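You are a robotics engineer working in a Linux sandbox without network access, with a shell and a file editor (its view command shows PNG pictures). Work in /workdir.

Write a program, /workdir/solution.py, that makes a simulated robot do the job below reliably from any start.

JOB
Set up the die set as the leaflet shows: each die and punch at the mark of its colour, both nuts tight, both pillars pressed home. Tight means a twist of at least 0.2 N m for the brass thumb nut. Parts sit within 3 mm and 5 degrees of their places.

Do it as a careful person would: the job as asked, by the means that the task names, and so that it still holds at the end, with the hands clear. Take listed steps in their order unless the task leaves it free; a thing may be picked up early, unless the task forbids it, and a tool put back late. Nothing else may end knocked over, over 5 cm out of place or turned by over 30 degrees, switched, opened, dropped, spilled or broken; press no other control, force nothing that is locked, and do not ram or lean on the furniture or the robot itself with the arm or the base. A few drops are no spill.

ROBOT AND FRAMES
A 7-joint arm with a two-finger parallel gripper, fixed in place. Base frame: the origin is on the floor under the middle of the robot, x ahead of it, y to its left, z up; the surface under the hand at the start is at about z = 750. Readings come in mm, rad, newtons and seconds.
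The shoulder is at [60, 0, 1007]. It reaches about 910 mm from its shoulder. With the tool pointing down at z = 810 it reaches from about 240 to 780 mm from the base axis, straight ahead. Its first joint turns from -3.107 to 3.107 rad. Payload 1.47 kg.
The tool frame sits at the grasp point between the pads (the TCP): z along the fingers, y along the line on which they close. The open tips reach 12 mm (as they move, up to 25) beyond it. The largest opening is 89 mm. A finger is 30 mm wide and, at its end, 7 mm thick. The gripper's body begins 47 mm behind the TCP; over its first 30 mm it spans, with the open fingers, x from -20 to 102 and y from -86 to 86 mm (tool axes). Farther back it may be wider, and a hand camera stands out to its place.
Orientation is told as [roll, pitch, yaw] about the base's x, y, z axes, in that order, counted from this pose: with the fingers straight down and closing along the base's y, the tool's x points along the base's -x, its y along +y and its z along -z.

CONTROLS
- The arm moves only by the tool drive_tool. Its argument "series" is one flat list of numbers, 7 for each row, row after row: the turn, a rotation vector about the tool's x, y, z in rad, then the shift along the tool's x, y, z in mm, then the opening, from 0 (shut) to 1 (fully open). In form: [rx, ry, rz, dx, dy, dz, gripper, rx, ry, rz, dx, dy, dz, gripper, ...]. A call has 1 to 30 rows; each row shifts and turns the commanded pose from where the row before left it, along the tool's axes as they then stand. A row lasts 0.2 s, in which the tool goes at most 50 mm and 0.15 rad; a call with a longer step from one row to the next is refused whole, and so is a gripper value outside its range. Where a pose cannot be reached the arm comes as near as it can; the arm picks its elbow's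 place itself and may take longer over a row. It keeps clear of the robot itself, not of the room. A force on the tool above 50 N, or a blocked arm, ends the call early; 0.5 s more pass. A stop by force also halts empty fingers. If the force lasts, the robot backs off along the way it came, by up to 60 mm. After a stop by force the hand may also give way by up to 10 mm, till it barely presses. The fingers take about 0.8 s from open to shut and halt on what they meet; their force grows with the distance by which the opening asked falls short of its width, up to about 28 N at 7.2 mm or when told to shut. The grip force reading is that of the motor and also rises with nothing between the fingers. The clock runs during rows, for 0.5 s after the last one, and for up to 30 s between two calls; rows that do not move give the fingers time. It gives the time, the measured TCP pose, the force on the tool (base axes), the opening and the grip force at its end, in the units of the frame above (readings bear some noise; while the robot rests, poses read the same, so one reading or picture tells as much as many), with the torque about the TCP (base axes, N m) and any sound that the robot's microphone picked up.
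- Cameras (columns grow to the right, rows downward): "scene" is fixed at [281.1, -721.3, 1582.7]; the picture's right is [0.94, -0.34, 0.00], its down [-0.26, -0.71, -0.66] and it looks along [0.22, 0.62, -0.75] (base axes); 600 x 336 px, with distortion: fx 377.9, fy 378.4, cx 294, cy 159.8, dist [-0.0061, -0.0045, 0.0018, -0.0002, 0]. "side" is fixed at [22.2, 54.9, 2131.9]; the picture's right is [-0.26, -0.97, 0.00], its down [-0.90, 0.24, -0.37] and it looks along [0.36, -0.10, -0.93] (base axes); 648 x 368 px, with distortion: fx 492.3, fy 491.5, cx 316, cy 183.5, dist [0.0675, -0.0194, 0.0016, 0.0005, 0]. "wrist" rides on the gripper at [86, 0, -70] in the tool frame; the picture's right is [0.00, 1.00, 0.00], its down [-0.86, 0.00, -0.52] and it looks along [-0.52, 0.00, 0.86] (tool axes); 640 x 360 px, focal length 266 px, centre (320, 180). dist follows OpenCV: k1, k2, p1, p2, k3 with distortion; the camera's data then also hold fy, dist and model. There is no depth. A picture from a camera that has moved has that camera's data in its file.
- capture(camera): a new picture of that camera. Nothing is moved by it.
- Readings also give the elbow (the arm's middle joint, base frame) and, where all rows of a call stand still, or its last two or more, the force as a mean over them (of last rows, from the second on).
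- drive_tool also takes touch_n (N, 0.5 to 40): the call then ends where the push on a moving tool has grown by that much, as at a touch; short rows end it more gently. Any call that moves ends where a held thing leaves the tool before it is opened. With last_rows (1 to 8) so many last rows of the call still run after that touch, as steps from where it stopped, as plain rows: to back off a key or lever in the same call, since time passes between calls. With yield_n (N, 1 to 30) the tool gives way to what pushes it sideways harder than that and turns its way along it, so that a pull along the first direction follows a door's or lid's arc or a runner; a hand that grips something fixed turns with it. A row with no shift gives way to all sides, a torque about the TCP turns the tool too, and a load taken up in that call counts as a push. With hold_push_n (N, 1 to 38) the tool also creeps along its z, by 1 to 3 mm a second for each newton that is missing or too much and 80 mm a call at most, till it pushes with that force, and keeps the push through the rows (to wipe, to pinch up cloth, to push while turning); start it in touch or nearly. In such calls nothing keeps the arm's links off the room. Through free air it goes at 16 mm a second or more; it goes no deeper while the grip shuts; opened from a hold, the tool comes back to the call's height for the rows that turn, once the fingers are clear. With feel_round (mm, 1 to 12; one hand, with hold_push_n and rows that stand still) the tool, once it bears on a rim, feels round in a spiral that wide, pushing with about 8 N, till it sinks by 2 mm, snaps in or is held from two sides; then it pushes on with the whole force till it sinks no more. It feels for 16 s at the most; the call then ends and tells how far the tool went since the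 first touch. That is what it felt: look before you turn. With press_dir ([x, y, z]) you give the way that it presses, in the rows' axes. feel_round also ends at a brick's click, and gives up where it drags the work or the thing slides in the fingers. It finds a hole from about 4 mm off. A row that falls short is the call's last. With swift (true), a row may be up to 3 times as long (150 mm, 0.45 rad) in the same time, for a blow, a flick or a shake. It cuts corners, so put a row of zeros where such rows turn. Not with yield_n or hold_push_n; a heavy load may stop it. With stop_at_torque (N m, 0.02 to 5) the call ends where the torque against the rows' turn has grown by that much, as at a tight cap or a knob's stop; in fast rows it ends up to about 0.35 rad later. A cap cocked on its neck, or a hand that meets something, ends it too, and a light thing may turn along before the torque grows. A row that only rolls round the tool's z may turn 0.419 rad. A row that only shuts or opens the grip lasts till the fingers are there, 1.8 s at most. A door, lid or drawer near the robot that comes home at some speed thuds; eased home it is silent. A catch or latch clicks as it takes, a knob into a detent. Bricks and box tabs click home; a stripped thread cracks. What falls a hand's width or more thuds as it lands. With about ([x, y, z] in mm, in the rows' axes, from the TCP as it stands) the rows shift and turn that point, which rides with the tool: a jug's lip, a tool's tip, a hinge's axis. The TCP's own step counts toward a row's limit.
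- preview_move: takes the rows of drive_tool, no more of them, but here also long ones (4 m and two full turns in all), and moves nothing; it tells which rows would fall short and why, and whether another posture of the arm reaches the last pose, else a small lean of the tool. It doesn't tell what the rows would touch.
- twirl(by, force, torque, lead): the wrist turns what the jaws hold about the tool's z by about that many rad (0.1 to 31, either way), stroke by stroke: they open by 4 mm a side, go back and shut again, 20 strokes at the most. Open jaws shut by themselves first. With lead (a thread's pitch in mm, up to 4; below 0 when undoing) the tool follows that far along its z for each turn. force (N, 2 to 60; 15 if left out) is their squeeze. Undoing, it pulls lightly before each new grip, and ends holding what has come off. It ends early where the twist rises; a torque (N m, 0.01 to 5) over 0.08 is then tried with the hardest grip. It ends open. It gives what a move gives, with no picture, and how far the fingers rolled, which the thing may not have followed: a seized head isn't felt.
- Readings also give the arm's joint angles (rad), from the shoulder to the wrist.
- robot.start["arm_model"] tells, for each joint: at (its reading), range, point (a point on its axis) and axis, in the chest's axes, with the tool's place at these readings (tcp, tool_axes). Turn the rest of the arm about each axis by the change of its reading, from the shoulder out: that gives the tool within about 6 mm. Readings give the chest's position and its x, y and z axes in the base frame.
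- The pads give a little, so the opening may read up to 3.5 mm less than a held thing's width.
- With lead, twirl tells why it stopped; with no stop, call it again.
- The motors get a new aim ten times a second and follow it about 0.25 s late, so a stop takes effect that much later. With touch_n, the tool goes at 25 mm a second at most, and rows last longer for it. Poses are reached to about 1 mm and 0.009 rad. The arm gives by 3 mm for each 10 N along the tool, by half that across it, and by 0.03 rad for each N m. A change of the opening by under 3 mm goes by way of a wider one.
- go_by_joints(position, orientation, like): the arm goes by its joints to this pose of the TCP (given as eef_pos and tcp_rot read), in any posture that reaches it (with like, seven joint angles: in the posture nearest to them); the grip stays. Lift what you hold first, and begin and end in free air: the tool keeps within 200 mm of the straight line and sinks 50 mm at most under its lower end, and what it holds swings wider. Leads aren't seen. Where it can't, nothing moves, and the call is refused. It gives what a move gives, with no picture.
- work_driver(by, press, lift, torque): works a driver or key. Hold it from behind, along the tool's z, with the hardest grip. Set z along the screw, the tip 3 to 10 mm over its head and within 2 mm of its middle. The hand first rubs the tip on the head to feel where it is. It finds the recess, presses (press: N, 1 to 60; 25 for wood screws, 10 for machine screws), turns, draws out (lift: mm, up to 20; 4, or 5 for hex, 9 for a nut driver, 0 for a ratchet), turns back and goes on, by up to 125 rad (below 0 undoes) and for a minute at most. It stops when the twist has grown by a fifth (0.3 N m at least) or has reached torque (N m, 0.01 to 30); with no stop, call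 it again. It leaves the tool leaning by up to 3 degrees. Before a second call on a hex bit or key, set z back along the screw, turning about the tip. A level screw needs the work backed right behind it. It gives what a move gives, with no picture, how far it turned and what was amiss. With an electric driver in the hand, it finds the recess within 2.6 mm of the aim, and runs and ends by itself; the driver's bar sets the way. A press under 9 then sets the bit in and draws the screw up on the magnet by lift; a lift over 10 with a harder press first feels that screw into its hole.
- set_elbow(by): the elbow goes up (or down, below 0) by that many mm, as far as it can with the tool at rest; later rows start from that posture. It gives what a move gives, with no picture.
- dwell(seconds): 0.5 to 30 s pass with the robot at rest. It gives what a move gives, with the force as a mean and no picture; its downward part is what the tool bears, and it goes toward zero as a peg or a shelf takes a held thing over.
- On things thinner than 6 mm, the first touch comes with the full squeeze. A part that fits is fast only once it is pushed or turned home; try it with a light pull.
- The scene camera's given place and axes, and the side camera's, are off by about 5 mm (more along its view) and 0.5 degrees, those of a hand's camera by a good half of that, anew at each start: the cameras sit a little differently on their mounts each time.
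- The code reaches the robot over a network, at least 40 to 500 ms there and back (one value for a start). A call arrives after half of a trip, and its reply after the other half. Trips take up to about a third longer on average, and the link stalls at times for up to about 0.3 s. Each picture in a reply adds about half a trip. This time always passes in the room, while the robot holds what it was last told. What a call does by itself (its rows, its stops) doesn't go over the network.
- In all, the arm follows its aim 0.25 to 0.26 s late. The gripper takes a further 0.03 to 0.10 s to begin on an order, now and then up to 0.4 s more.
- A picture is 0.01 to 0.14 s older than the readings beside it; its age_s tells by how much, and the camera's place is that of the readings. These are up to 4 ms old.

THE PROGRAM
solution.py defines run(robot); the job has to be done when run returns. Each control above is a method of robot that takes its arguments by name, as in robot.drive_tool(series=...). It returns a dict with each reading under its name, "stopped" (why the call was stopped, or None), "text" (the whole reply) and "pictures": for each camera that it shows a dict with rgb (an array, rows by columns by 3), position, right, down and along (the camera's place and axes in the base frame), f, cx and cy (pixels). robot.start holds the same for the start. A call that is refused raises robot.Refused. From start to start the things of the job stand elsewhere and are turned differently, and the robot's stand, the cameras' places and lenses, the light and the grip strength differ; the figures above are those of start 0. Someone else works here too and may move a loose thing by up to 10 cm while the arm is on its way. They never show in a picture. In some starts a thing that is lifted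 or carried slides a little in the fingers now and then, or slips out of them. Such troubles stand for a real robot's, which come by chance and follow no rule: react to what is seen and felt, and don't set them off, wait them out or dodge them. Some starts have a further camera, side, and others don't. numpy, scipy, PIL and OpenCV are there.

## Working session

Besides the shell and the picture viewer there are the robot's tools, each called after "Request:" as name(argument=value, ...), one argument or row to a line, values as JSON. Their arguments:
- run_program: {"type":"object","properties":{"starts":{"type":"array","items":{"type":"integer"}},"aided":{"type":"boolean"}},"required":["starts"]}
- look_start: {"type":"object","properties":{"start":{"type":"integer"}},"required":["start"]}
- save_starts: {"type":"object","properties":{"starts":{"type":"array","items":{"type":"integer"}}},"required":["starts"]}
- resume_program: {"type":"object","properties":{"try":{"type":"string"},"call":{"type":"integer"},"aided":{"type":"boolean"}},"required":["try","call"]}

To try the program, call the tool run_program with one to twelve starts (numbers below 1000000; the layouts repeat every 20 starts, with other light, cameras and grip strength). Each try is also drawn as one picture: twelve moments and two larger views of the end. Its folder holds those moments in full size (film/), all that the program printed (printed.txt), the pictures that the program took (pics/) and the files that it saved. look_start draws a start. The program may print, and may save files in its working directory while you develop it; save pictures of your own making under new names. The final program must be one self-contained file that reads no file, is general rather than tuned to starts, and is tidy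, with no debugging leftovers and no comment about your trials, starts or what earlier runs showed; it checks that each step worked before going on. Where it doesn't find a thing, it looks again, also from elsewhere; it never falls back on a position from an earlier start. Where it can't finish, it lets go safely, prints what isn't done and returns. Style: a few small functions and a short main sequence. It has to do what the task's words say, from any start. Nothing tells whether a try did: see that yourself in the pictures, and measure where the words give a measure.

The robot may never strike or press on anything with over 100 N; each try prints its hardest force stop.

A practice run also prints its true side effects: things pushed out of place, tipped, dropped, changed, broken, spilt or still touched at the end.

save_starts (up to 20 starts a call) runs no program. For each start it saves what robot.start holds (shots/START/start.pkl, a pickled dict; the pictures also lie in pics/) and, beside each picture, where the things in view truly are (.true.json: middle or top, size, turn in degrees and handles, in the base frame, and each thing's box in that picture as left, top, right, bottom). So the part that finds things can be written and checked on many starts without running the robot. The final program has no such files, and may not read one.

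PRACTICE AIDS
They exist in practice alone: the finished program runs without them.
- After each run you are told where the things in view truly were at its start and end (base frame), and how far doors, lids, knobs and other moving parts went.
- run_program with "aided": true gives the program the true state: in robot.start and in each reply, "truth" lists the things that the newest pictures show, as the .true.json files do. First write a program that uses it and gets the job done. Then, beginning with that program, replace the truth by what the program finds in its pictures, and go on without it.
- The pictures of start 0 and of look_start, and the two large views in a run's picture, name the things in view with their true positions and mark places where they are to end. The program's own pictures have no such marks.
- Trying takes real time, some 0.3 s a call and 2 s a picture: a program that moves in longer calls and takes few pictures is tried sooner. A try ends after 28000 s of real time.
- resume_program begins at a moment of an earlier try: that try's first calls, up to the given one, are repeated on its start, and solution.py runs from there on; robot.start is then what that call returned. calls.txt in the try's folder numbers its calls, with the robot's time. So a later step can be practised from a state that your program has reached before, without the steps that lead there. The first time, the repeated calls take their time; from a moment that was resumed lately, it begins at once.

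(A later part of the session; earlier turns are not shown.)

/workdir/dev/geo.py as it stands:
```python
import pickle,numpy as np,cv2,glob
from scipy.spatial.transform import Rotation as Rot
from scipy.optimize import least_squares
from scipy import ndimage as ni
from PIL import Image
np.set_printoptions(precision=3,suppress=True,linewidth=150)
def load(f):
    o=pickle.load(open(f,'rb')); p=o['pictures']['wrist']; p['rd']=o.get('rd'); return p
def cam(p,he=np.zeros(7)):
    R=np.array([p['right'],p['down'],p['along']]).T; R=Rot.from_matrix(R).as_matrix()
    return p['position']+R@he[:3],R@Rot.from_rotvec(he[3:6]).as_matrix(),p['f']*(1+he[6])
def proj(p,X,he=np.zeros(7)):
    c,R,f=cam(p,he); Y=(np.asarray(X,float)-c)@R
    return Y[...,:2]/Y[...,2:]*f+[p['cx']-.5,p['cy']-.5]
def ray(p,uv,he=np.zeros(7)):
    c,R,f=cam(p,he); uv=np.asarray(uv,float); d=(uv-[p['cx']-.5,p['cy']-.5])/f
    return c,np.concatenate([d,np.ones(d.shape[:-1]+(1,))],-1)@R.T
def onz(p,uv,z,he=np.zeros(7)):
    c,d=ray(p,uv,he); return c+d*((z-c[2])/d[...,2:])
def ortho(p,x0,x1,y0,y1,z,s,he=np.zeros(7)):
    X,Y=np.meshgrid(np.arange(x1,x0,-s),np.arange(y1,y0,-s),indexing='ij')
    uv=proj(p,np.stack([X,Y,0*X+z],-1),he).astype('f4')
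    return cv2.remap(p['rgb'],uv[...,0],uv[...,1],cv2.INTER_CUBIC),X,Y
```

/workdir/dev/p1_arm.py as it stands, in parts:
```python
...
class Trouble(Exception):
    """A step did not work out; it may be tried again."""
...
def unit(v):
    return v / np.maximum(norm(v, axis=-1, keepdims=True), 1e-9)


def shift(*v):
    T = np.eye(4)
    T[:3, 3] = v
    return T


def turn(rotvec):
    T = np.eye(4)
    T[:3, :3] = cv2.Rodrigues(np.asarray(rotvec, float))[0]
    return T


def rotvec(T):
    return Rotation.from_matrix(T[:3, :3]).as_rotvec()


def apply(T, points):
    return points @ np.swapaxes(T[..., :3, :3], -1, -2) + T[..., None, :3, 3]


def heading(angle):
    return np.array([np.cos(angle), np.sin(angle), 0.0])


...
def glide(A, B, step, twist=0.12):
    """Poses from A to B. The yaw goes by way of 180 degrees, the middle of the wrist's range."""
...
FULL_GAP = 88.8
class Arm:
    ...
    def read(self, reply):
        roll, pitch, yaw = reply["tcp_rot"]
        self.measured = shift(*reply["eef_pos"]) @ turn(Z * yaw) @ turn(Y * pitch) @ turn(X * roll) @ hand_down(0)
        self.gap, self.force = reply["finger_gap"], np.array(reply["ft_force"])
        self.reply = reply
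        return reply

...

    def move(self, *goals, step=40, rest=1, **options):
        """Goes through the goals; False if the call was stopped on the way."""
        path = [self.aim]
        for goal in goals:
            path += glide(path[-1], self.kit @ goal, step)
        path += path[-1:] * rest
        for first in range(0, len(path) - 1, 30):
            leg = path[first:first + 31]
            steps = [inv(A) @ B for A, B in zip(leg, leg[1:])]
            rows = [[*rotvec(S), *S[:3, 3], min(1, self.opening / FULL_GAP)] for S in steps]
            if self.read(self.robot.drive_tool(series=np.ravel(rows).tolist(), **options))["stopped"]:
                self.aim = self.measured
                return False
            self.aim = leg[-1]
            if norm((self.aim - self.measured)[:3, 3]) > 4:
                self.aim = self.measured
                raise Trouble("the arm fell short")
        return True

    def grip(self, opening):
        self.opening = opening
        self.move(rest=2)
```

```bash
cd /workdir
cat > dev/data.py <<'E'
import pickle,glob,numpy as np,cv2
from PIL import Image
np.set_printoptions(precision=2,suppress=True,linewidth=170)
D={int(f.split('start')[1].split('/')[0]):pickle.load(open(f,'rb')) for f in sorted(glob.glob('/workdir/runs/00[78]_*/data.pkl'))}
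def grid(ims,out,cols):
    ims=list(ims)
    while len(ims)%cols: ims.append(np.zeros_like(ims[0]))
    Image.fromarray(np.vstack([np.hstack(ims[i:i+cols]) for i in range(0,len(ims),cols)])).save(out)
E
cat > tmp/sp.py <<'E'
import sys; sys.path.insert(0,'dev')
from geo import *
from data import *
ims=[]
for s,d in D.items():
    row=[]
    for t in d['truth']:
        if t['name']!='spacer ring': continue
        r=[]
        for tag,p,rd in d['V'][::-1]:
            u,v=proj(p,t['centre'])
            if 20<u<620 and 20<v<200: r.append(cv2.resize(cv2.getRectSubPix(p['rgb'],(56,56),(u,v)),(112,112),interpolation=cv2.INTER_CUBIC))
        row+=(r+[np.zeros((112,112,3),'u1')]*6)[:6]
    ims+=row
    B=[]
    for tag,p,rd in d['V']:
        P=np.array([[x,y,12] for x in(-190,-80,80) for y in range(-390,390,20)])+d['kit'][:3,3]
        uv=proj(p,P).round().astype(int); ok=(uv[:,0]>0)&(uv[:,0]<640)&(uv[:,1]>0)&(uv[:,1]<200)
        if ok.sum()>8: B.append(np.median(p['rgb'][uv[ok,1],uv[ok,0]],0))
    B=np.array(B); g=np.median(B/B.mean(1)[:,None],0)
    out=''
    for name,dz in (('red punch',22),('stripper',4),('yellow punch',22),('green punch',22),('blue punch',22)):
        H=[]
        for t in d['truth']:
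            if t['name'].startswith(name) and not t['tilt']:
                for tag,p,rd in d['V']:
                    u,v=proj(p,np.array(t['centre'])+[0,0,dz])
                    if 20<u<620 and 20<v<200: H.append(cv2.cvtColor((cv2.getRectSubPix(p['rgb'],(9,9),(u,v))/g/255).astype('f4'),cv2.COLOR_RGB2HSV).reshape(-1,3))
        if H:
            H=np.vstack(H);H[:,0]=(H[:,0]+60)%360-60; out+=f" | {name[:3]} {np.percentile(H[:,0],[5,50,95]).round().astype(int)} {np.percentile(H[:,1],[3,50]).round(2)}"
    print(s,g.round(2),B.mean(1).min().round(),B.mean(1).max().round(),out)
grid(ims,'tmp/a.png',12)
E
python3 tmp/sp.py
```

```text
7 [1.   1.01 0.99] 78.0 111.0  | red [2 3 4] [0.68 0.7 ] | str [13 22 24] [0.1  0.75] | gre [124 126 127] [0.4  0.42] | blu [219 220 221] [0.45 0.46]
13 [0.97 1.   1.03] 89.0 109.0  | str [13 22 24] [0.36 0.72] | yel [44 46 47] [0.67 0.76] | gre [125 127 130] [0.4  0.45] | blu [215 217 219] [0.44 0.6 ]
14 [0.99 1.02 0.99] 73.0 96.0  | str [17 22 24] [0.52 0.73] | gre [128 129 130] [0.54 0.55] | blu [216 217 218] [0.59 0.63]
17 [0.96 1.   1.04] 82.0 101.0  | str [15 22 24] [0.29 0.73] | yel [46 46 46] [0.74 0.76] | gre [127 128 129] [0.43 0.47] | blu [216 217 218] [0.56 0.61]
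18 [0.98 1.   1.02] 86.0 132.0  | str [13 22 24] [0.5  0.77] | yel [45 46 46] [0.77 0.8 ] | gre [127 129 129] [0.44 0.49] | blu [216 217 218] [0.5  0.56]
19 [0.99 1.   1.01] 78.0 94.0  | str [ 9 17 23] [0.35 0.95] | yel [44 45 46] [0.7  0.74] | gre [127 128 129] [0.47 0.49] | blu [216 217 219] [0.46 0.59]
2 [1.   1.   0.99] 59.0 76.0  | red [2 3 5] [0.62 0.66] | str [16 22 23] [0.63 0.76] | yel [44 44 45] [0.71 0.72] | gre [126 128 130] [0.44 0.53] | blu [216 218 220] [0.54 0.61]
3 [1.01 1.   0.99] 81.0 100.0  | red [2 3 4] [0.59 0.62] | str [ 7 19 24] [0.21 0.85] | gre [125 126 128] [0.38 0.4 ] | blu [216 217 218] [0.58 0.61]
5 [0.91 1.01 1.08] 95.0 123.0  | str [13 21 23] [0.66 0.82] | yel [46 46 46] [0.78 0.8 ] | gre [126 127 128] [0.41 0.42] | blu [215 216 216] [0.62 0.63]
6 [1.   1.02 0.98] 79.0 98.0  | str [13 22 24] [0.17 0.75] | gre [124 126 129] [0.4  0.43] | blu [216 217 218] [0.6  0.61]
8 [1.03 1.   0.97] 90.0 103.0  | str [12 22 25] [0.42 0.85] | yel [46 47 47] [0.75 0.76] | gre [125 128 129] [0.38 0.52] | blu [217 218 219] [0.52 0.53]
```

View /workdir/tmp/a.png

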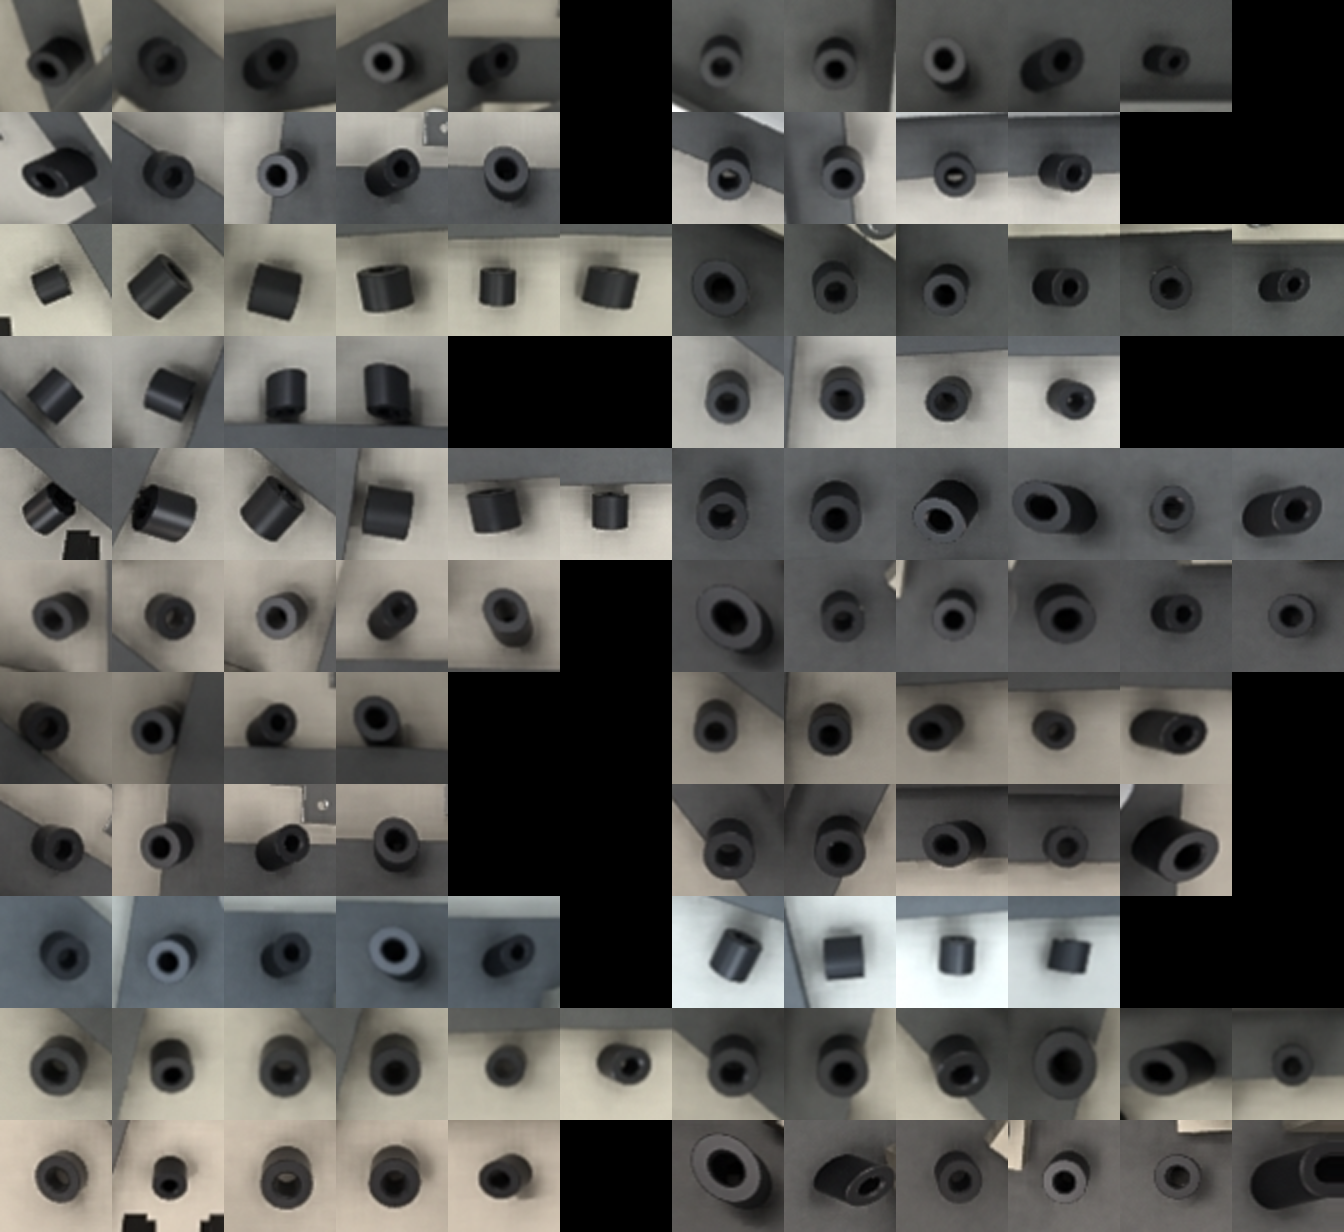

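```bash
cd /workdir; python3 - <<'E'
s=open('dev/p1_arm.py').read()
a=s.index("    def move(self")
s=s[:a]+'''    def move(self, *goals, step=40, rest=1, **options):
        """Goes through the goals and comes to rest; False if the call was stopped on the way."""
        path = [self.aim]
        for goal in goals:
            path += glide(path[-1], self.kit @ goal, step)
        for first in range(0, max(len(path) - 1, 1), 30 - rest):
            leg = path[first:first + 31 - rest]
            steps = [inv(A) @ B for A, B in zip(leg, leg[1:])] + [np.eye(4)] * rest
            rows = [[*rotvec(S), *S[:3, 3], min(1, self.opening / FULL_GAP)] for S in steps]
            if self.read(self.robot.drive_tool(series=np.ravel(rows).tolist(), **options))["stopped"]:
                self.aim = self.measured
                return False
            self.aim = leg[-1]
            if norm((self.aim - self.measured)[:3, 3]) > 4 + 0.4 * norm(self.force):
                self.aim = self.measured
                raise Trouble("the arm fell short")
        return True

    def grip(self, opening):
        self.opening = opening
        self.move(rest=2)
'''
open('dev/p1_arm.py','w').write(s)
E
cat > dev/p2_kit.py <<'E'


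# ---------------------------------------------------------------- shapes

HUES = {"red": 2, "orange": 21, "yellow": 43, "green": 127, "blue": 217}
COLOURS = ["red", "yellow", "green", "blue"]
BOARD, BASE_TOP, GUIDE_TOP, STRIKER_FOOT = 12, 36, 66, 106
POCKETS, STUDS, PILLAR_HOLES = (54, 18, -18, -54), (88, -88), (122, -122)
RACK_HOLES = [(35, y) for y in (200, 255, 310, 365)]
STAND_HOLES = [(35, -245), (35, -315)]

# What is built onto the kit's board, as boxes: x from, x to, y from, y to, top.
FIXTURES = ([(-194, 94, -397, 397, BOARD), (-48, 48, -140, 140, BASE_TOP),
             (18, 52, 184, 381, 36), (18, 52, -332, -228, 28)]
            + [(-57, 57, y - 18, y + 18, 21) for y in (-131, 131)]
            + [(-61, -49, y - 6, y + 6, 21) for _, y in RACK_HOLES]
            + [(-4, 4, y - 4, y + 4, 81) for y in STUDS]
            + [(-160, -116, y - 5, y + 5, 20) for y in (-350, -214, -78, 78)])


class Shape:
    """A rigid thing: drums round its z axis, maybe a slab, and samples of its edges.

    An edge's look says what lies inside it: the thing's "colour", "dark", or "steel" (any shade).
    """

    def __init__(self, drums=(), circles=(), slab=None, rectangles=(), lying_tilt=0.0, reversible=False):
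        self.drums, self.slab, self.lying_tilt, self.reversible = drums, slab, lying_tilt, reversible
        samples = []

        def ring(radius, centre, face, mode, look, count=24):
            for out in map(heading, (np.arange(count) + 0.5) * 2 * np.pi / count):
                samples.append((centre + radius * out, out, face * Z, mode, look))
        for radius, low, high, look in drums:
            ring(radius - 0.25, (low + 0.25) * Z, -1, "rim", look)
            ring(radius - 0.25, (high - 0.25) * Z, 1, "rim", look)
            for z in np.arange(low + 2, high - 1, 3):
                ring(radius, z * Z, 0, "side", look, 36)
        for radius, y, z, look in circles:
            ring(radius, y * Y + z * Z, 1 if z else -1, "flat", look, 16)
        for x, y, z, half_x, half_y, look in rectangles:
            for out, reach, half in ((X, half_x, half_y), (-X, half_x, half_y), (Y, half_y, half_x), (-Y, half_y, half_x)):
                for along in np.linspace(2 - half, half - 2, int(half / 4) + 4):
                    samples.append(((x, y, z) + reach * out + along * np.cross(Z, out), out, Z, "flat", look))
        self.points, self.outs, self.faces, modes, self.looks = map(np.array, zip(*samples))
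        self.rim, self.side = modes == "rim", modes == "side"
        self.tangents = np.where(self.side[:, None], Z, np.cross(Z, self.outs))
        self.height = self.points[:, 2].max().round()
        self.radius, self.neck = drums[-1][:2] if drums else (0, 0)
        self.head = (self.neck + self.height) / 2


SHAPES = {
    "die": Shape([(12, 0, 20, "steel"), (12.5, 20, 30, "colour")]),
    "punch": Shape([(6, 6, 37, "steel"), (12, 37, 53, "colour")], lying_tilt=0.19),
    "sleeve": Shape([(11, 0, 24, "colour")], [(6.8, 0, z, "dark") for z in (0, 24)], reversible=True),
    "spacer": Shape([(10, 0, 18, "dark")], [(4.9, 0, z, "dark") for z in (0, 18)], reversible=True),
    "nut": Shape([(9, 0, 4, "colour"), (13, 4, 14, "colour")], [(4.1, 0, z, "dark") for z in (0, 14)]),
    "pillar": Shape([(10, 16, 19, "steel"), (7, 19, 108, "steel")]),
    "guide plate": Shape([], [(5.3, y, 12, "dark") for y in STUDS] + [(7, y, 12, "dark") for y in POCKETS],
                         (24, 106, 16), [(0, 0, 12, 24, 106, "steel")]),
    "striker plate": Shape([(12.5, 12, 42, "steel")], [(8.5, y, 12, "dark") for y in PILLAR_HOLES],
                           (22, 140, 12), [(0, 0, 12, 22, 140, "steel")]),
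}


@dataclass(eq=False)
class Part:
    kind: str
    colour: str = "dark"
    pose: np.ndarray = None
    seated: bool = False

    @property
    def shape(self):
        return SHAPES[self.kind]

    @property
    def head(self):
        """The middle of the piece by which the part is found and gripped."""
        return self.pose[:3, 3] + self.shape.head * self.pose[:3, 2]

    def __str__(self):
        return f"{self.colour} {self.kind}" if self.kind in ("die", "punch") else self.kind


def box(xs, ys, zs):
    return np.array(list(product(xs, ys, zs)), float)


def tip_reach(gap):
    return np.interp(gap, [31, 45, 67, 89], [25.1, 23.6, 19.7, 12.4])


class Relief:
    """How high things stand, on a grid of 1 mm."""
    ORIGIN = np.array([520, 700])

    def __init__(self, parts=()):
        self.top = np.zeros((900, 1400), np.float32)
        for x0, x1, y0, y1, top in FIXTURES:
            self.add(box((x0, x1), (y0, y1), [top]))
        for part in parts:
            shape = part.shape
            circle = np.array([heading(a) for a in np.arange(16) * np.pi / 8])
            for radius, low, high, _ in shape.drums:
                self.add(apply(part.pose, np.vstack([radius * circle + z * Z for z in (low, high)])))
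            if shape.slab:
                half_x, half_y, thick = shape.slab
                cuts = np.linspace(-half_y, half_y, 9)
                for ys in zip(cuts, cuts[1:]):
                    self.add(apply(part.pose, box((-half_x, half_x), ys, (0, thick))))

    def add(self, points):
        outline = cv2.convexHull(np.round(points[:, 1::-1] + self.ORIGIN[::-1]).astype(np.int32))
        layer = cv2.fillConvexPoly(np.zeros_like(self.top), outline, float(points[:, 2].max()))
        np.maximum(self.top, layer, out=self.top)

    def cells(self, points):
        index = np.clip(np.round(points[..., :2] + self.ORIGIN), 0, np.array(self.top.shape) - 1).astype(int)
        return index[..., 0], index[..., 1]

    def under(self, points):
        return self.top[self.cells(points)]


GROUND = Relief()
E
cat > dev/p3_see.py <<'E'


# ---------------------------------------------------------------- seeing

CAMERA = shift(86.2, 0, -69.6) @ turn(-0.5434 * Y) @ turn(np.pi / 2 * Z)


class View:
    """A picture of the hand camera, with one layer for each look."""

    def __init__(self, arm, picture):
        self.arm, self.rgb = arm, np.asarray(picture["rgb"], np.float32)
        self.focal, self.centre = picture["f"], np.array([picture["cx"], picture["cy"]]) - 0.5
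        self.given = np.eye(4)
        self.given[:3, :3] = Rotation.from_matrix(np.transpose([picture[k] for k in ("right", "down", "along")])).as_matrix()
        self.given[:3, 3] = arm.measured[:3, 3] - self.given[:3, :3] @ inv(CAMERA)[:3, 3]
        self.clear = self.beside_fingers(arm.gap)
        self.layers = self.split(self.rgb)

    def beside_fingers(self, gap):
        clear = np.zeros(self.rgb.shape[:2], np.float32)
        clear[2:-2, 2:-2] = 1
        for side, (near, far, thick) in product((1, -1), ((-0.7, 19, 9), (18, 41, 14), (39, 55, 21), (52, 66, 45))):
            corners = box((-15.7, 15.7), side * (gap / 2 + np.array([-0.7, thick])), tip_reach(gap) - np.array([near, far]))
            pixels = self.pixels(apply(inv(CAMERA @ self.arm.mount), corners))
            cv2.fillConvexPoly(clear, cv2.convexHull(pixels.round().astype(np.int32)), 0)
        return clear

    @staticmethod
    def split(rgb):
        grey = rgb.mean(2)
        plain = (np.ptp(rgb, axis=2) < 0.3 * grey) & (grey > 40) & (grey < 135)
        if plain.sum() > 5000:
            rgb = rgb / np.median(rgb[plain] / grey[plain, None], 0)
        hue = cv2.cvtColor(cv2.GaussianBlur(rgb, (0, 0), 0.6), cv2.COLOR_RGB2HSV)[..., 0]
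        chroma = np.maximum(np.ptp(rgb, axis=2) - 0.17 * rgb.min(2) - 4, 0)
        layers = {"dark": -np.log(cv2.GaussianBlur(grey, (0, 0), 0.5) + 25), "light": rgb.max(2)}
        for name, middle in HUES.items():
            width = 12 if middle < 90 else 35
            layers[name] = chroma * np.clip((width - abs((hue - middle + 180) % 360 - 180)) / 3, 0, 1)
        return layers

    @property
    def pose(self):
        return inv(self.arm.kit) @ self.given @ self.arm.mount

    def pixels(self, local):
        return local[..., :2] / np.maximum(local[..., 2:], 1) * self.focal + self.centre

    def project(self, points):
        return self.pixels(apply(inv(self.pose), points)).astype(np.float32)

    def mask(self, colour):
        return np.clip(self.layers[colour] / (0.25 * self.layers["light"] + 8), 0, 1)


def sample(layer, pixels):
    return cv2.remap(layer, pixels, None, cv2.INTER_LINEAR)


def outline(shape, T, view):
    """The edge samples that the view can see: their places, the ways across them, their looks."""
    eye = apply(inv(T), view.pose[:3, 3])[0]
    sight = unit(eye - shape.points)
    wall, face = (shape.outs * sight).sum(1), (shape.faces * sight).sum(1)
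    shown = np.flatnonzero(np.where(shape.side, abs(wall) < 0.087 * norm(sight[:, :2], axis=1),
                                    np.where(shape.rim, (wall > 0) != (face > 0), face > 0.35)))
    points, sight = shape.points[shown], sight[shown]
    across = unit(np.cross(sight, shape.tangents[shown]))
    across *= np.sign((across * (shape.outs + shape.faces * shape.rim[:, None])[shown]).sum(1))[:, None]
    rays = points[:, None] + sight[:, None] * np.array([2, 4, 7, 11, 16, 22, 29, 38])[:, None]
    world = apply(T, rays)
    hidden = world[..., 2] < GROUND.under(world) - 3
    for radius, low, high, _ in shape.drums:
        hidden |= (norm(rays[..., :2], axis=2) < radius - 0.6) & (abs(rays[..., 2] - (low + high) / 2) < (high - low) / 2 - 0.6)
    points, across = apply(T, points), across @ T[:3, :3].T
    ends = view.project(points[:, None] + across[:, None] * np.array([-1.5, 1.5])[:, None])
    keep = ~hidden.any(1) & (sample(view.clear, ends).min(1) > 0.99) if len(points) else []
    return points[keep], across[keep], shape.looks[shown][keep]


def find_edges(shape, colour, T, view, span):
    """For each visible sample: how far across it the picture's edge lies, and how plain that is (0 to 1)."""
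    points, across, looks = outline(shape, T, view)
    offsets, plain = np.zeros((2, len(points)))
    steps = np.linspace(-span, span, 31)
    pixel = norm(points - view.pose[:3, 3], axis=1)[:, None] / view.focal
    for look in set(looks):
        which = np.flatnonzero(looks == look)
        inner, outer = (view.project(points[which, None] + across[which, None] * (steps + side * pixel[which])[..., None])
                        for side in (-1.2, 1.2))
        name = {"colour": colour, "steel": "dark"}.get(look, look)
        inside = sample(view.layers[name], inner)
        drop = (inside - sample(view.layers[name], outer)) * sample(view.clear, inner) * sample(view.clear, outer)
        drop = abs(drop) if look == "steel" else np.maximum(drop, 0)
        best = np.argmax(drop * np.exp(-(steps / span) ** 2), 1)
        rows = np.arange(len(which))
        peak = drop[rows, best]
        near = np.maximum(drop - 0.7 * peak[:, None], 1e-9) * (abs(steps - steps[best, None]) < 2 * pixel[which])
        offsets[which] = near @ steps / near.sum(1)
        plain[which] = np.minimum(peak / (0.16 if name == "dark" else 0.3 * inside[rows, best] + 8), 1)
    return points, across, offsets, plain


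FREE, LEVEL = np.array([20, 20, 20, 1, 1, 1.0]), np.array([20, 20, 1e-4, 1e-6, 1e-6, 1])


def solve(rows, offsets, weights, play, span):
    """The small motion that explains the offsets, given how far each of its numbers may go."""
    motion = np.zeros(len(play))
    for scale in (1, 0.5, 0.25):
        weighted = rows.T * weights / (1 + ((offsets - rows @ motion) / (scale * span)) ** 2) ** 2
        motion = np.linalg.solve(weighted @ rows + np.diag(span / play) ** 2, weighted @ offsets)
    return motion


def fit(shape, colour, T, views, play=FREE, spans=(7, 5, 4, 3, 2, 2)):
    """Moves pose T till the shape's edges lie on the pictures'; gives it with the share that do."""
    for span in spans:
        points, across, offsets, plain = map(np.concatenate, zip(*(find_edges(shape, colour, T, v, span) for v in views)))
        if len(points) < 12:
            return T, 0.0
        middle = points.mean(0)
        rows = np.hstack([across, np.cross(points - middle, across)])
        motion = solve(rows, offsets, plain, play, span)
        T = shift(*middle + motion[:3]) @ turn(motion[3:]) @ shift(*-middle) @ T
    return T, float(np.mean(plain * np.exp(-(offsets - rows @ motion) ** 2)))


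def find_marks(view):
    """The kit's pose in the present frame, and the marks' colours in the order of POCKETS."""
    grid = np.stack(np.meshgrid(np.arange(-300, 300), np.arange(-450, 450), [0], indexing="ij"), -1)[:, :, 0]
    grid = grid + view.pose[:3, 3] * (1, 1, 0) + BASE_TOP * Z
    spots = []
    for colour in COLOURS:
        flat = sample(view.mask(colour), view.project(grid)) > 0.5
        _, _, stats, middles = cv2.connectedComponentsWithStats(flat.astype(np.uint8))
        spots.append([grid[0, 0, :2] + m[::-1] for s, m in zip(stats, middles) if 180 < s[4] < 560])
    for row in map(np.array, product(*spots)):
        order = np.argsort(-row[:, 1])
        along = unit(row[order[0]] - row[order[3]])
        if abs(row[order] - row.mean(0) - np.outer(POCKETS, along)).max() < 3:
            kit = shift(*row.mean(0), 0) @ turn(Z * np.arctan2(-along[0], along[1])) @ shift(38, 0, 0)
            return kit, [COLOURS[i] for i in order]
    return None, None


def base_shape(colours):
    return Shape([], [(13.5, y, BASE_TOP, "dark") for y in POCKETS] + [(8, y, BASE_TOP, "dark") for y in PILLAR_HOLES], None,
                 [(0, 0, BASE_TOP, 48, 140, "steel")] + [(-38, y, BASE_TOP, 7, 12, c) for y, c in zip(POCKETS, colours)])


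def calibrate(arm, base, views):
    """Fits the kit's frame and the camera's mount together; gives the share of edges that fit."""
    play = np.array([20, 20, 20, 1e-6, 1e-6, 1, 8, 8, 8, 0.03, 0.03, 0.03])
    for span in (7, 5, 3, 2, 1.5, 1.5):
        found = [find_edges(base, None, np.eye(4), view, span) for view in views]
        rows = []
        for view, (points, across, _, _) in zip(views, found):
            R, eye = view.pose[:3, :3], view.pose[:3, 3]
            rows.append(np.hstack([across, np.cross(points, across), -across @ R, -np.cross(points - eye, across) @ R]))
        rows, (_, _, offsets, plain) = np.vstack(rows), map(np.concatenate, zip(*found))
        motion = solve(rows, offsets, plain, play, span)
        arm.kit = arm.kit @ shift(*motion[:3]) @ turn(motion[3:6])
        arm.mount = arm.mount @ shift(*motion[6:9]) @ turn(motion[9:])
    return float(np.mean(plain * np.exp(-(offsets - rows @ motion) ** 2)))
E
cat > dev/off.py <<'E'
import glob,time
exec(''.join(open(f).read() for f in sorted(glob.glob('/workdir/dev/p[0-9]*.py'))))
from data import *
class Fake(Arm):
    def __init__(s): s.kit=shift(0,0,750); s.mount=np.eye(4)
def setup(s,usecam=False):
    d=D[s]; a=Fake(); V=[]
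    for tag,p,rd in d['V']:
        a.read(rd); v=View(a,p); v.tag=tag; V.append(v)
        if usecam: v.given[:3,3]=p['position']
    kit,cols=find_marks(V[0]); a.kit=a.kit@kit; k0=a.kit[:3,3]-d['kit'][:3,3]
    sc=calibrate(a,base_shape(cols),[v for v in V if v.tag in('first','cal')])
    return a,V,(k0,cols,sc)
E
cat > tmp/t1.py <<'E'
import sys; sys.path.insert(0,'dev')
from off import *
for s in D:
  for uc in (0,1):
    t=time.time(); a,V,(k0,cols,sc)=setup(s,uc)
    print(s,uc,k0,cols[0],round(sc,2),a.kit[:3,3]-D[s]['kit'][:3,3],round(rotvec(a.kit)[2]*1000,1),a.mount[:3,3],rotvec(a.mount)*1000,sum(v.tag=='cal' for v in V),round(time.time()-t,1))
E
python3 tmp/t1.py
```

```text
7 0 [-3.03  2.05  0.  ] red 0.7 [-0.42  0.14 -0.53] 12.7 [ 0.91 -0.79 -2.62] [  5.55   8.2  -10.76] 4 2.3
7 1 [-3.32  2.94  0.  ] red 0.7 [-0.57  0.85 -1.16] 10.8 [ 0.75 -0.92 -2.65] [ 5.54  8.45 -8.32] 4 2.3
13 0 [-1.93 -0.61  0.  ] red 0.76 [-0.08  0.15 -0.61] 11.3 [-0.89 -2.53 -0.5 ] [-2.22  3.49 -7.6 ] 4 1.7
13 1 [-2.77 -0.75  0.  ] red 0.77 [-1.   -0.09 -0.9 ] 9.7 [-1.21 -2.77 -0.4 ] [-2.91  3.87 -5.88] 4 1.7
14 0 [-3.72  1.48  0.  ] red 0.79 [-0.14 -0.21 -0.33] 0.3 [ 2.72 -3.59 -0.17] [ 0.92 -2.55 -0.24] 4 1.8
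14 1 [-3.6   2.51  0.  ] red 0.78 [ 0.11  0.52 -0.93] -2.8 [ 2.65 -3.82  0.08] [ 0.77 -2.66  2.9 ] 4 1.9
17 0 [-1.89  0.4   0.  ] red 0.76 [-0.18 -0.24 -0.96] -2.4 [ 0.19 -1.2   7.08] [ 6.64 -1.72  0.84] 4 1.8
17 1 [-2.57 -0.13  0.  ] red 0.76 [-0.88 -0.73 -1.52] 2.1 [ 0.18 -1.45  7.74] [ 6.67 -0.5  -3.1 ] 4 1.7
18 0 [-3.46  2.62  0.  ] red 0.76 [-0.24  0.11 -0.37] 9.0 [ 0.34 -0.73  1.07] [ 9.09  9.21 -9.94] 4 1.8
18 1 [-3.69  3.06  0.  ] red 0.77 [-0.24  0.8  -1.33] 3.8 [ 0.7  -1.46  1.83] [ 8.04  6.54 -5.38] 4 2.0
19 0 [ 0.47 -0.61  0.  ] red 0.74 [-0.38 -0.06 -0.45] -3.5 [-1.21  0.43 -2.6 ] [-1.76  0.57  7.02] 4 1.9
19 1 [ 0.19 -1.4   0.  ] red 0.74 [-0.43 -0.63 -1.26] 1.8 [-1.04  0.14 -1.92] [-1.43  1.48  2.23] 4 1.8
2 0 [0.18 4.34 0.  ] red 0.74 [-0.14  0.1  -1.3 ] 6.7 [3.27 0.62 3.22] [ 4.48  7.18 -9.55] 4 1.6
2 1 [-0.09  5.65  0.  ] red 0.74 [-0.52  1.05 -1.05] -1.6 [3.3  0.73 3.16] [ 4.19  5.09 -1.79] 4 1.6
3 0 [-3.21 -0.95  0.  ] red 0.78 [ 0.09 -0.11 -0.96] 3.4 [ 0.32 -3.79 -0.18] [-3.38 -0.42 -8.81] 4 2.0
3 1 [-3.61 -1.44  0.  ] red 0.78 [-0.14 -0.66 -0.7 ] 3.2 [ 0.7  -3.11 -0.43] [-1.06 -1.39 -8.94] 4 2.0
5 0 [-2.67 -2.88  0.  ] red 0.74 [-0.31  0.02 -0.68] -0.6 [-4.41 -2.65  0.59] [ 0.19  5.88 -0.7 ] 4 1.7
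5 1 [-1.94 -3.08  0.  ] red 0.74 [ 0.59  0.37 -0.55] 2.1 [-4.24 -2.7   0.4 ] [ 0.    5.18 -3.62] 4 1.7
6 0 [ 0.1  -1.77  0.  ] red 0.73 [-0.27 -0.31 -1.38] 0.4 [-2.07 -3.22  3.64] [-6.36  2.17  6.34] 4 2.3
6 1 [ 0.62 -1.93  0.  ] red 0.74 [ 0.2  -0.32 -0.9 ] 2.6 [-2.29 -3.24  3.49] [-6.96  3.01  4.15] 4 2.4
8 0 [-1.7 -3.2  0. ] red 0.77 [-0.39  0.21  0.39] 2.7 [-0.91 -0.27  1.49] [ 3.97 -3.41 -7.17] 2 1.6
8 1 [-0.72 -3.32  0.  ] red 0.77 [ 1.2  -0.34 -2.44] 3.4 [-0.03 -0.91  4.01] [ 5.27 -4.59 -8.19] 2 1.6
```

```bash
cd /workdir && ls . dev tmp runs && cat dev/p1_arm.py
```

```text
.:
dev
pics
runs
shots
solution.py
start0
tmp

dev:
collect.py
data.py
geo.py
lib0.py
mont.py
off.py
p1_arm.py
p2_kit.py
p3_see.py

runs:
002_start1
003_start0
004_start0
005_start0
005_start3
006_start0
007_start7
008_start13
008_start14
008_start17
008_start18
008_start19
008_start2
008_start3
008_start5
008_start6
008_start8

tmp:
a.png
b.png
c.py
cal.py
he0.npy
kin.py
o.py
o2.py
o3.py
sp.py
sum.py
sum.txt
t1.py
w0.png
w10.png
"""Sets up the die set: dies, spacers, guide plate, nuts, pillars, sleeves, punches, striker.

Lengths are in mm. Poses are 4 x 4 matrices in the kit's frame, whose origin lies on the
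table under the middle of the die base, with y along the row of pockets and z up.
"""
from dataclasses import dataclass
from itertools import product

import cv2
import numpy as np
from numpy.linalg import inv, norm
from scipy import ndimage
from scipy.optimize import least_squares
from scipy.spatial.transform import Rotation

X, Y, Z = np.eye(3)


class Trouble(Exception):
    """A step did not work out; it may be tried again."""


# ---------------------------------------------------------------- geometry

def unit(v):
    return v / np.maximum(norm(v, axis=-1, keepdims=True), 1e-9)


def shift(*v):
    T = np.eye(4)
    T[:3, 3] = v
    return T


def turn(rotvec):
    T = np.eye(4)
    T[:3, :3] = cv2.Rodrigues(np.asarray(rotvec, float))[0]
    return T


def rotvec(T):
    return Rotation.from_matrix(T[:3, :3]).as_rotvec()


def apply(T, points):
    return points @ np.swapaxes(T[..., :3, :3], -1, -2) + T[..., None, :3, 3]


def heading(angle):
    return np.array([np.cos(angle), np.sin(angle), 0.0])


def swing(a, b):
    """The shortest turn that takes direction a to direction b."""
    axis = np.cross(a, b)
    return turn((unit(axis) if norm(axis) > 1e-9 else X) * np.arctan2(norm(axis), a @ b))


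def hand_down(yaw):
    return turn(Z * yaw) @ turn(Y * np.pi)


def glide(A, B, step, twist=0.12):
    """Poses from A to B. The yaw goes by way of 180 degrees, the middle of the wrist's range."""
    def numbers(T):
        lean = swing(-Z, T[:3, 2])
        y = (lean.T @ T)[:3, 1]
        ahead = np.arctan2(T[1, 3], T[0, 3])
        return np.r_[T[:3, 3], rotvec(lean), (np.arctan2(-y[0], y[1]) - ahead) % (2 * np.pi) + ahead]
    a, b = numbers(A), numbers(B)
    count = int(max(norm((b - a)[:3]) / step, (norm((b - a)[3:6]) + abs(b - a)[6]) / twist)) + 1
    return [shift(*v[:3]) @ turn(v[3:6]) @ hand_down(v[6]) for v in np.linspace(a, b, count + 1)[1:]]


# ---------------------------------------------------------------- the arm

FULL_GAP = 88.8


class Arm:
    """Moves the tool to poses given in the kit's frame, and keeps the newest readings."""

    def __init__(self, robot):
        self.robot = robot
        self.kit = np.eye(4)
        self.read(robot.start)
        self.aim, self.opening = self.measured, self.gap

    def read(self, reply):
        roll, pitch, yaw = reply["tcp_rot"]
        self.measured = shift(*reply["eef_pos"]) @ turn(Z * yaw) @ turn(Y * pitch) @ turn(X * roll) @ hand_down(0)
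        self.gap, self.force = reply["finger_gap"], np.array(reply["ft_force"])
        self.reply = reply
        return reply

    @property
    def pose(self):
        return inv(self.kit) @ self.measured

    def home(self):
        self.read(self.robot.go_by_joints(position=[480, 0, 1050], orientation=[0, 0, np.pi],
                                          like=[0, 0, 0, 1.6, 0, 1.6, 0]))
        self.aim = shift(480, 0, 1050) @ hand_down(np.pi)

    def move(self, *goals, step=40, rest=1, **options):
        """Goes through the goals and comes to rest; False if the call was stopped on the way."""
        path = [self.aim]
        for goal in goals:
            path += glide(path[-1], self.kit @ goal, step)
        for first in range(0, max(len(path) - 1, 1), 30 - rest):
            leg = path[first:first + 31 - rest]
            steps = [inv(A) @ B for A, B in zip(leg, leg[1:])] + [np.eye(4)] * rest
            rows = [[*rotvec(S), *S[:3, 3], min(1, self.opening / FULL_GAP)] for S in steps]
            if self.read(self.robot.drive_tool(series=np.ravel(rows).tolist(), **options))["stopped"]:
                self.aim = self.measured
                return False
            self.aim = leg[-1]
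            if norm((self.aim - self.measured)[:3, 3]) > 4 + 0.4 * norm(self.force):
                self.aim = self.measured
                raise Trouble("the arm fell short")
        return True

    def grip(self, opening):
        self.opening = opening
        self.move(rest=2)
```

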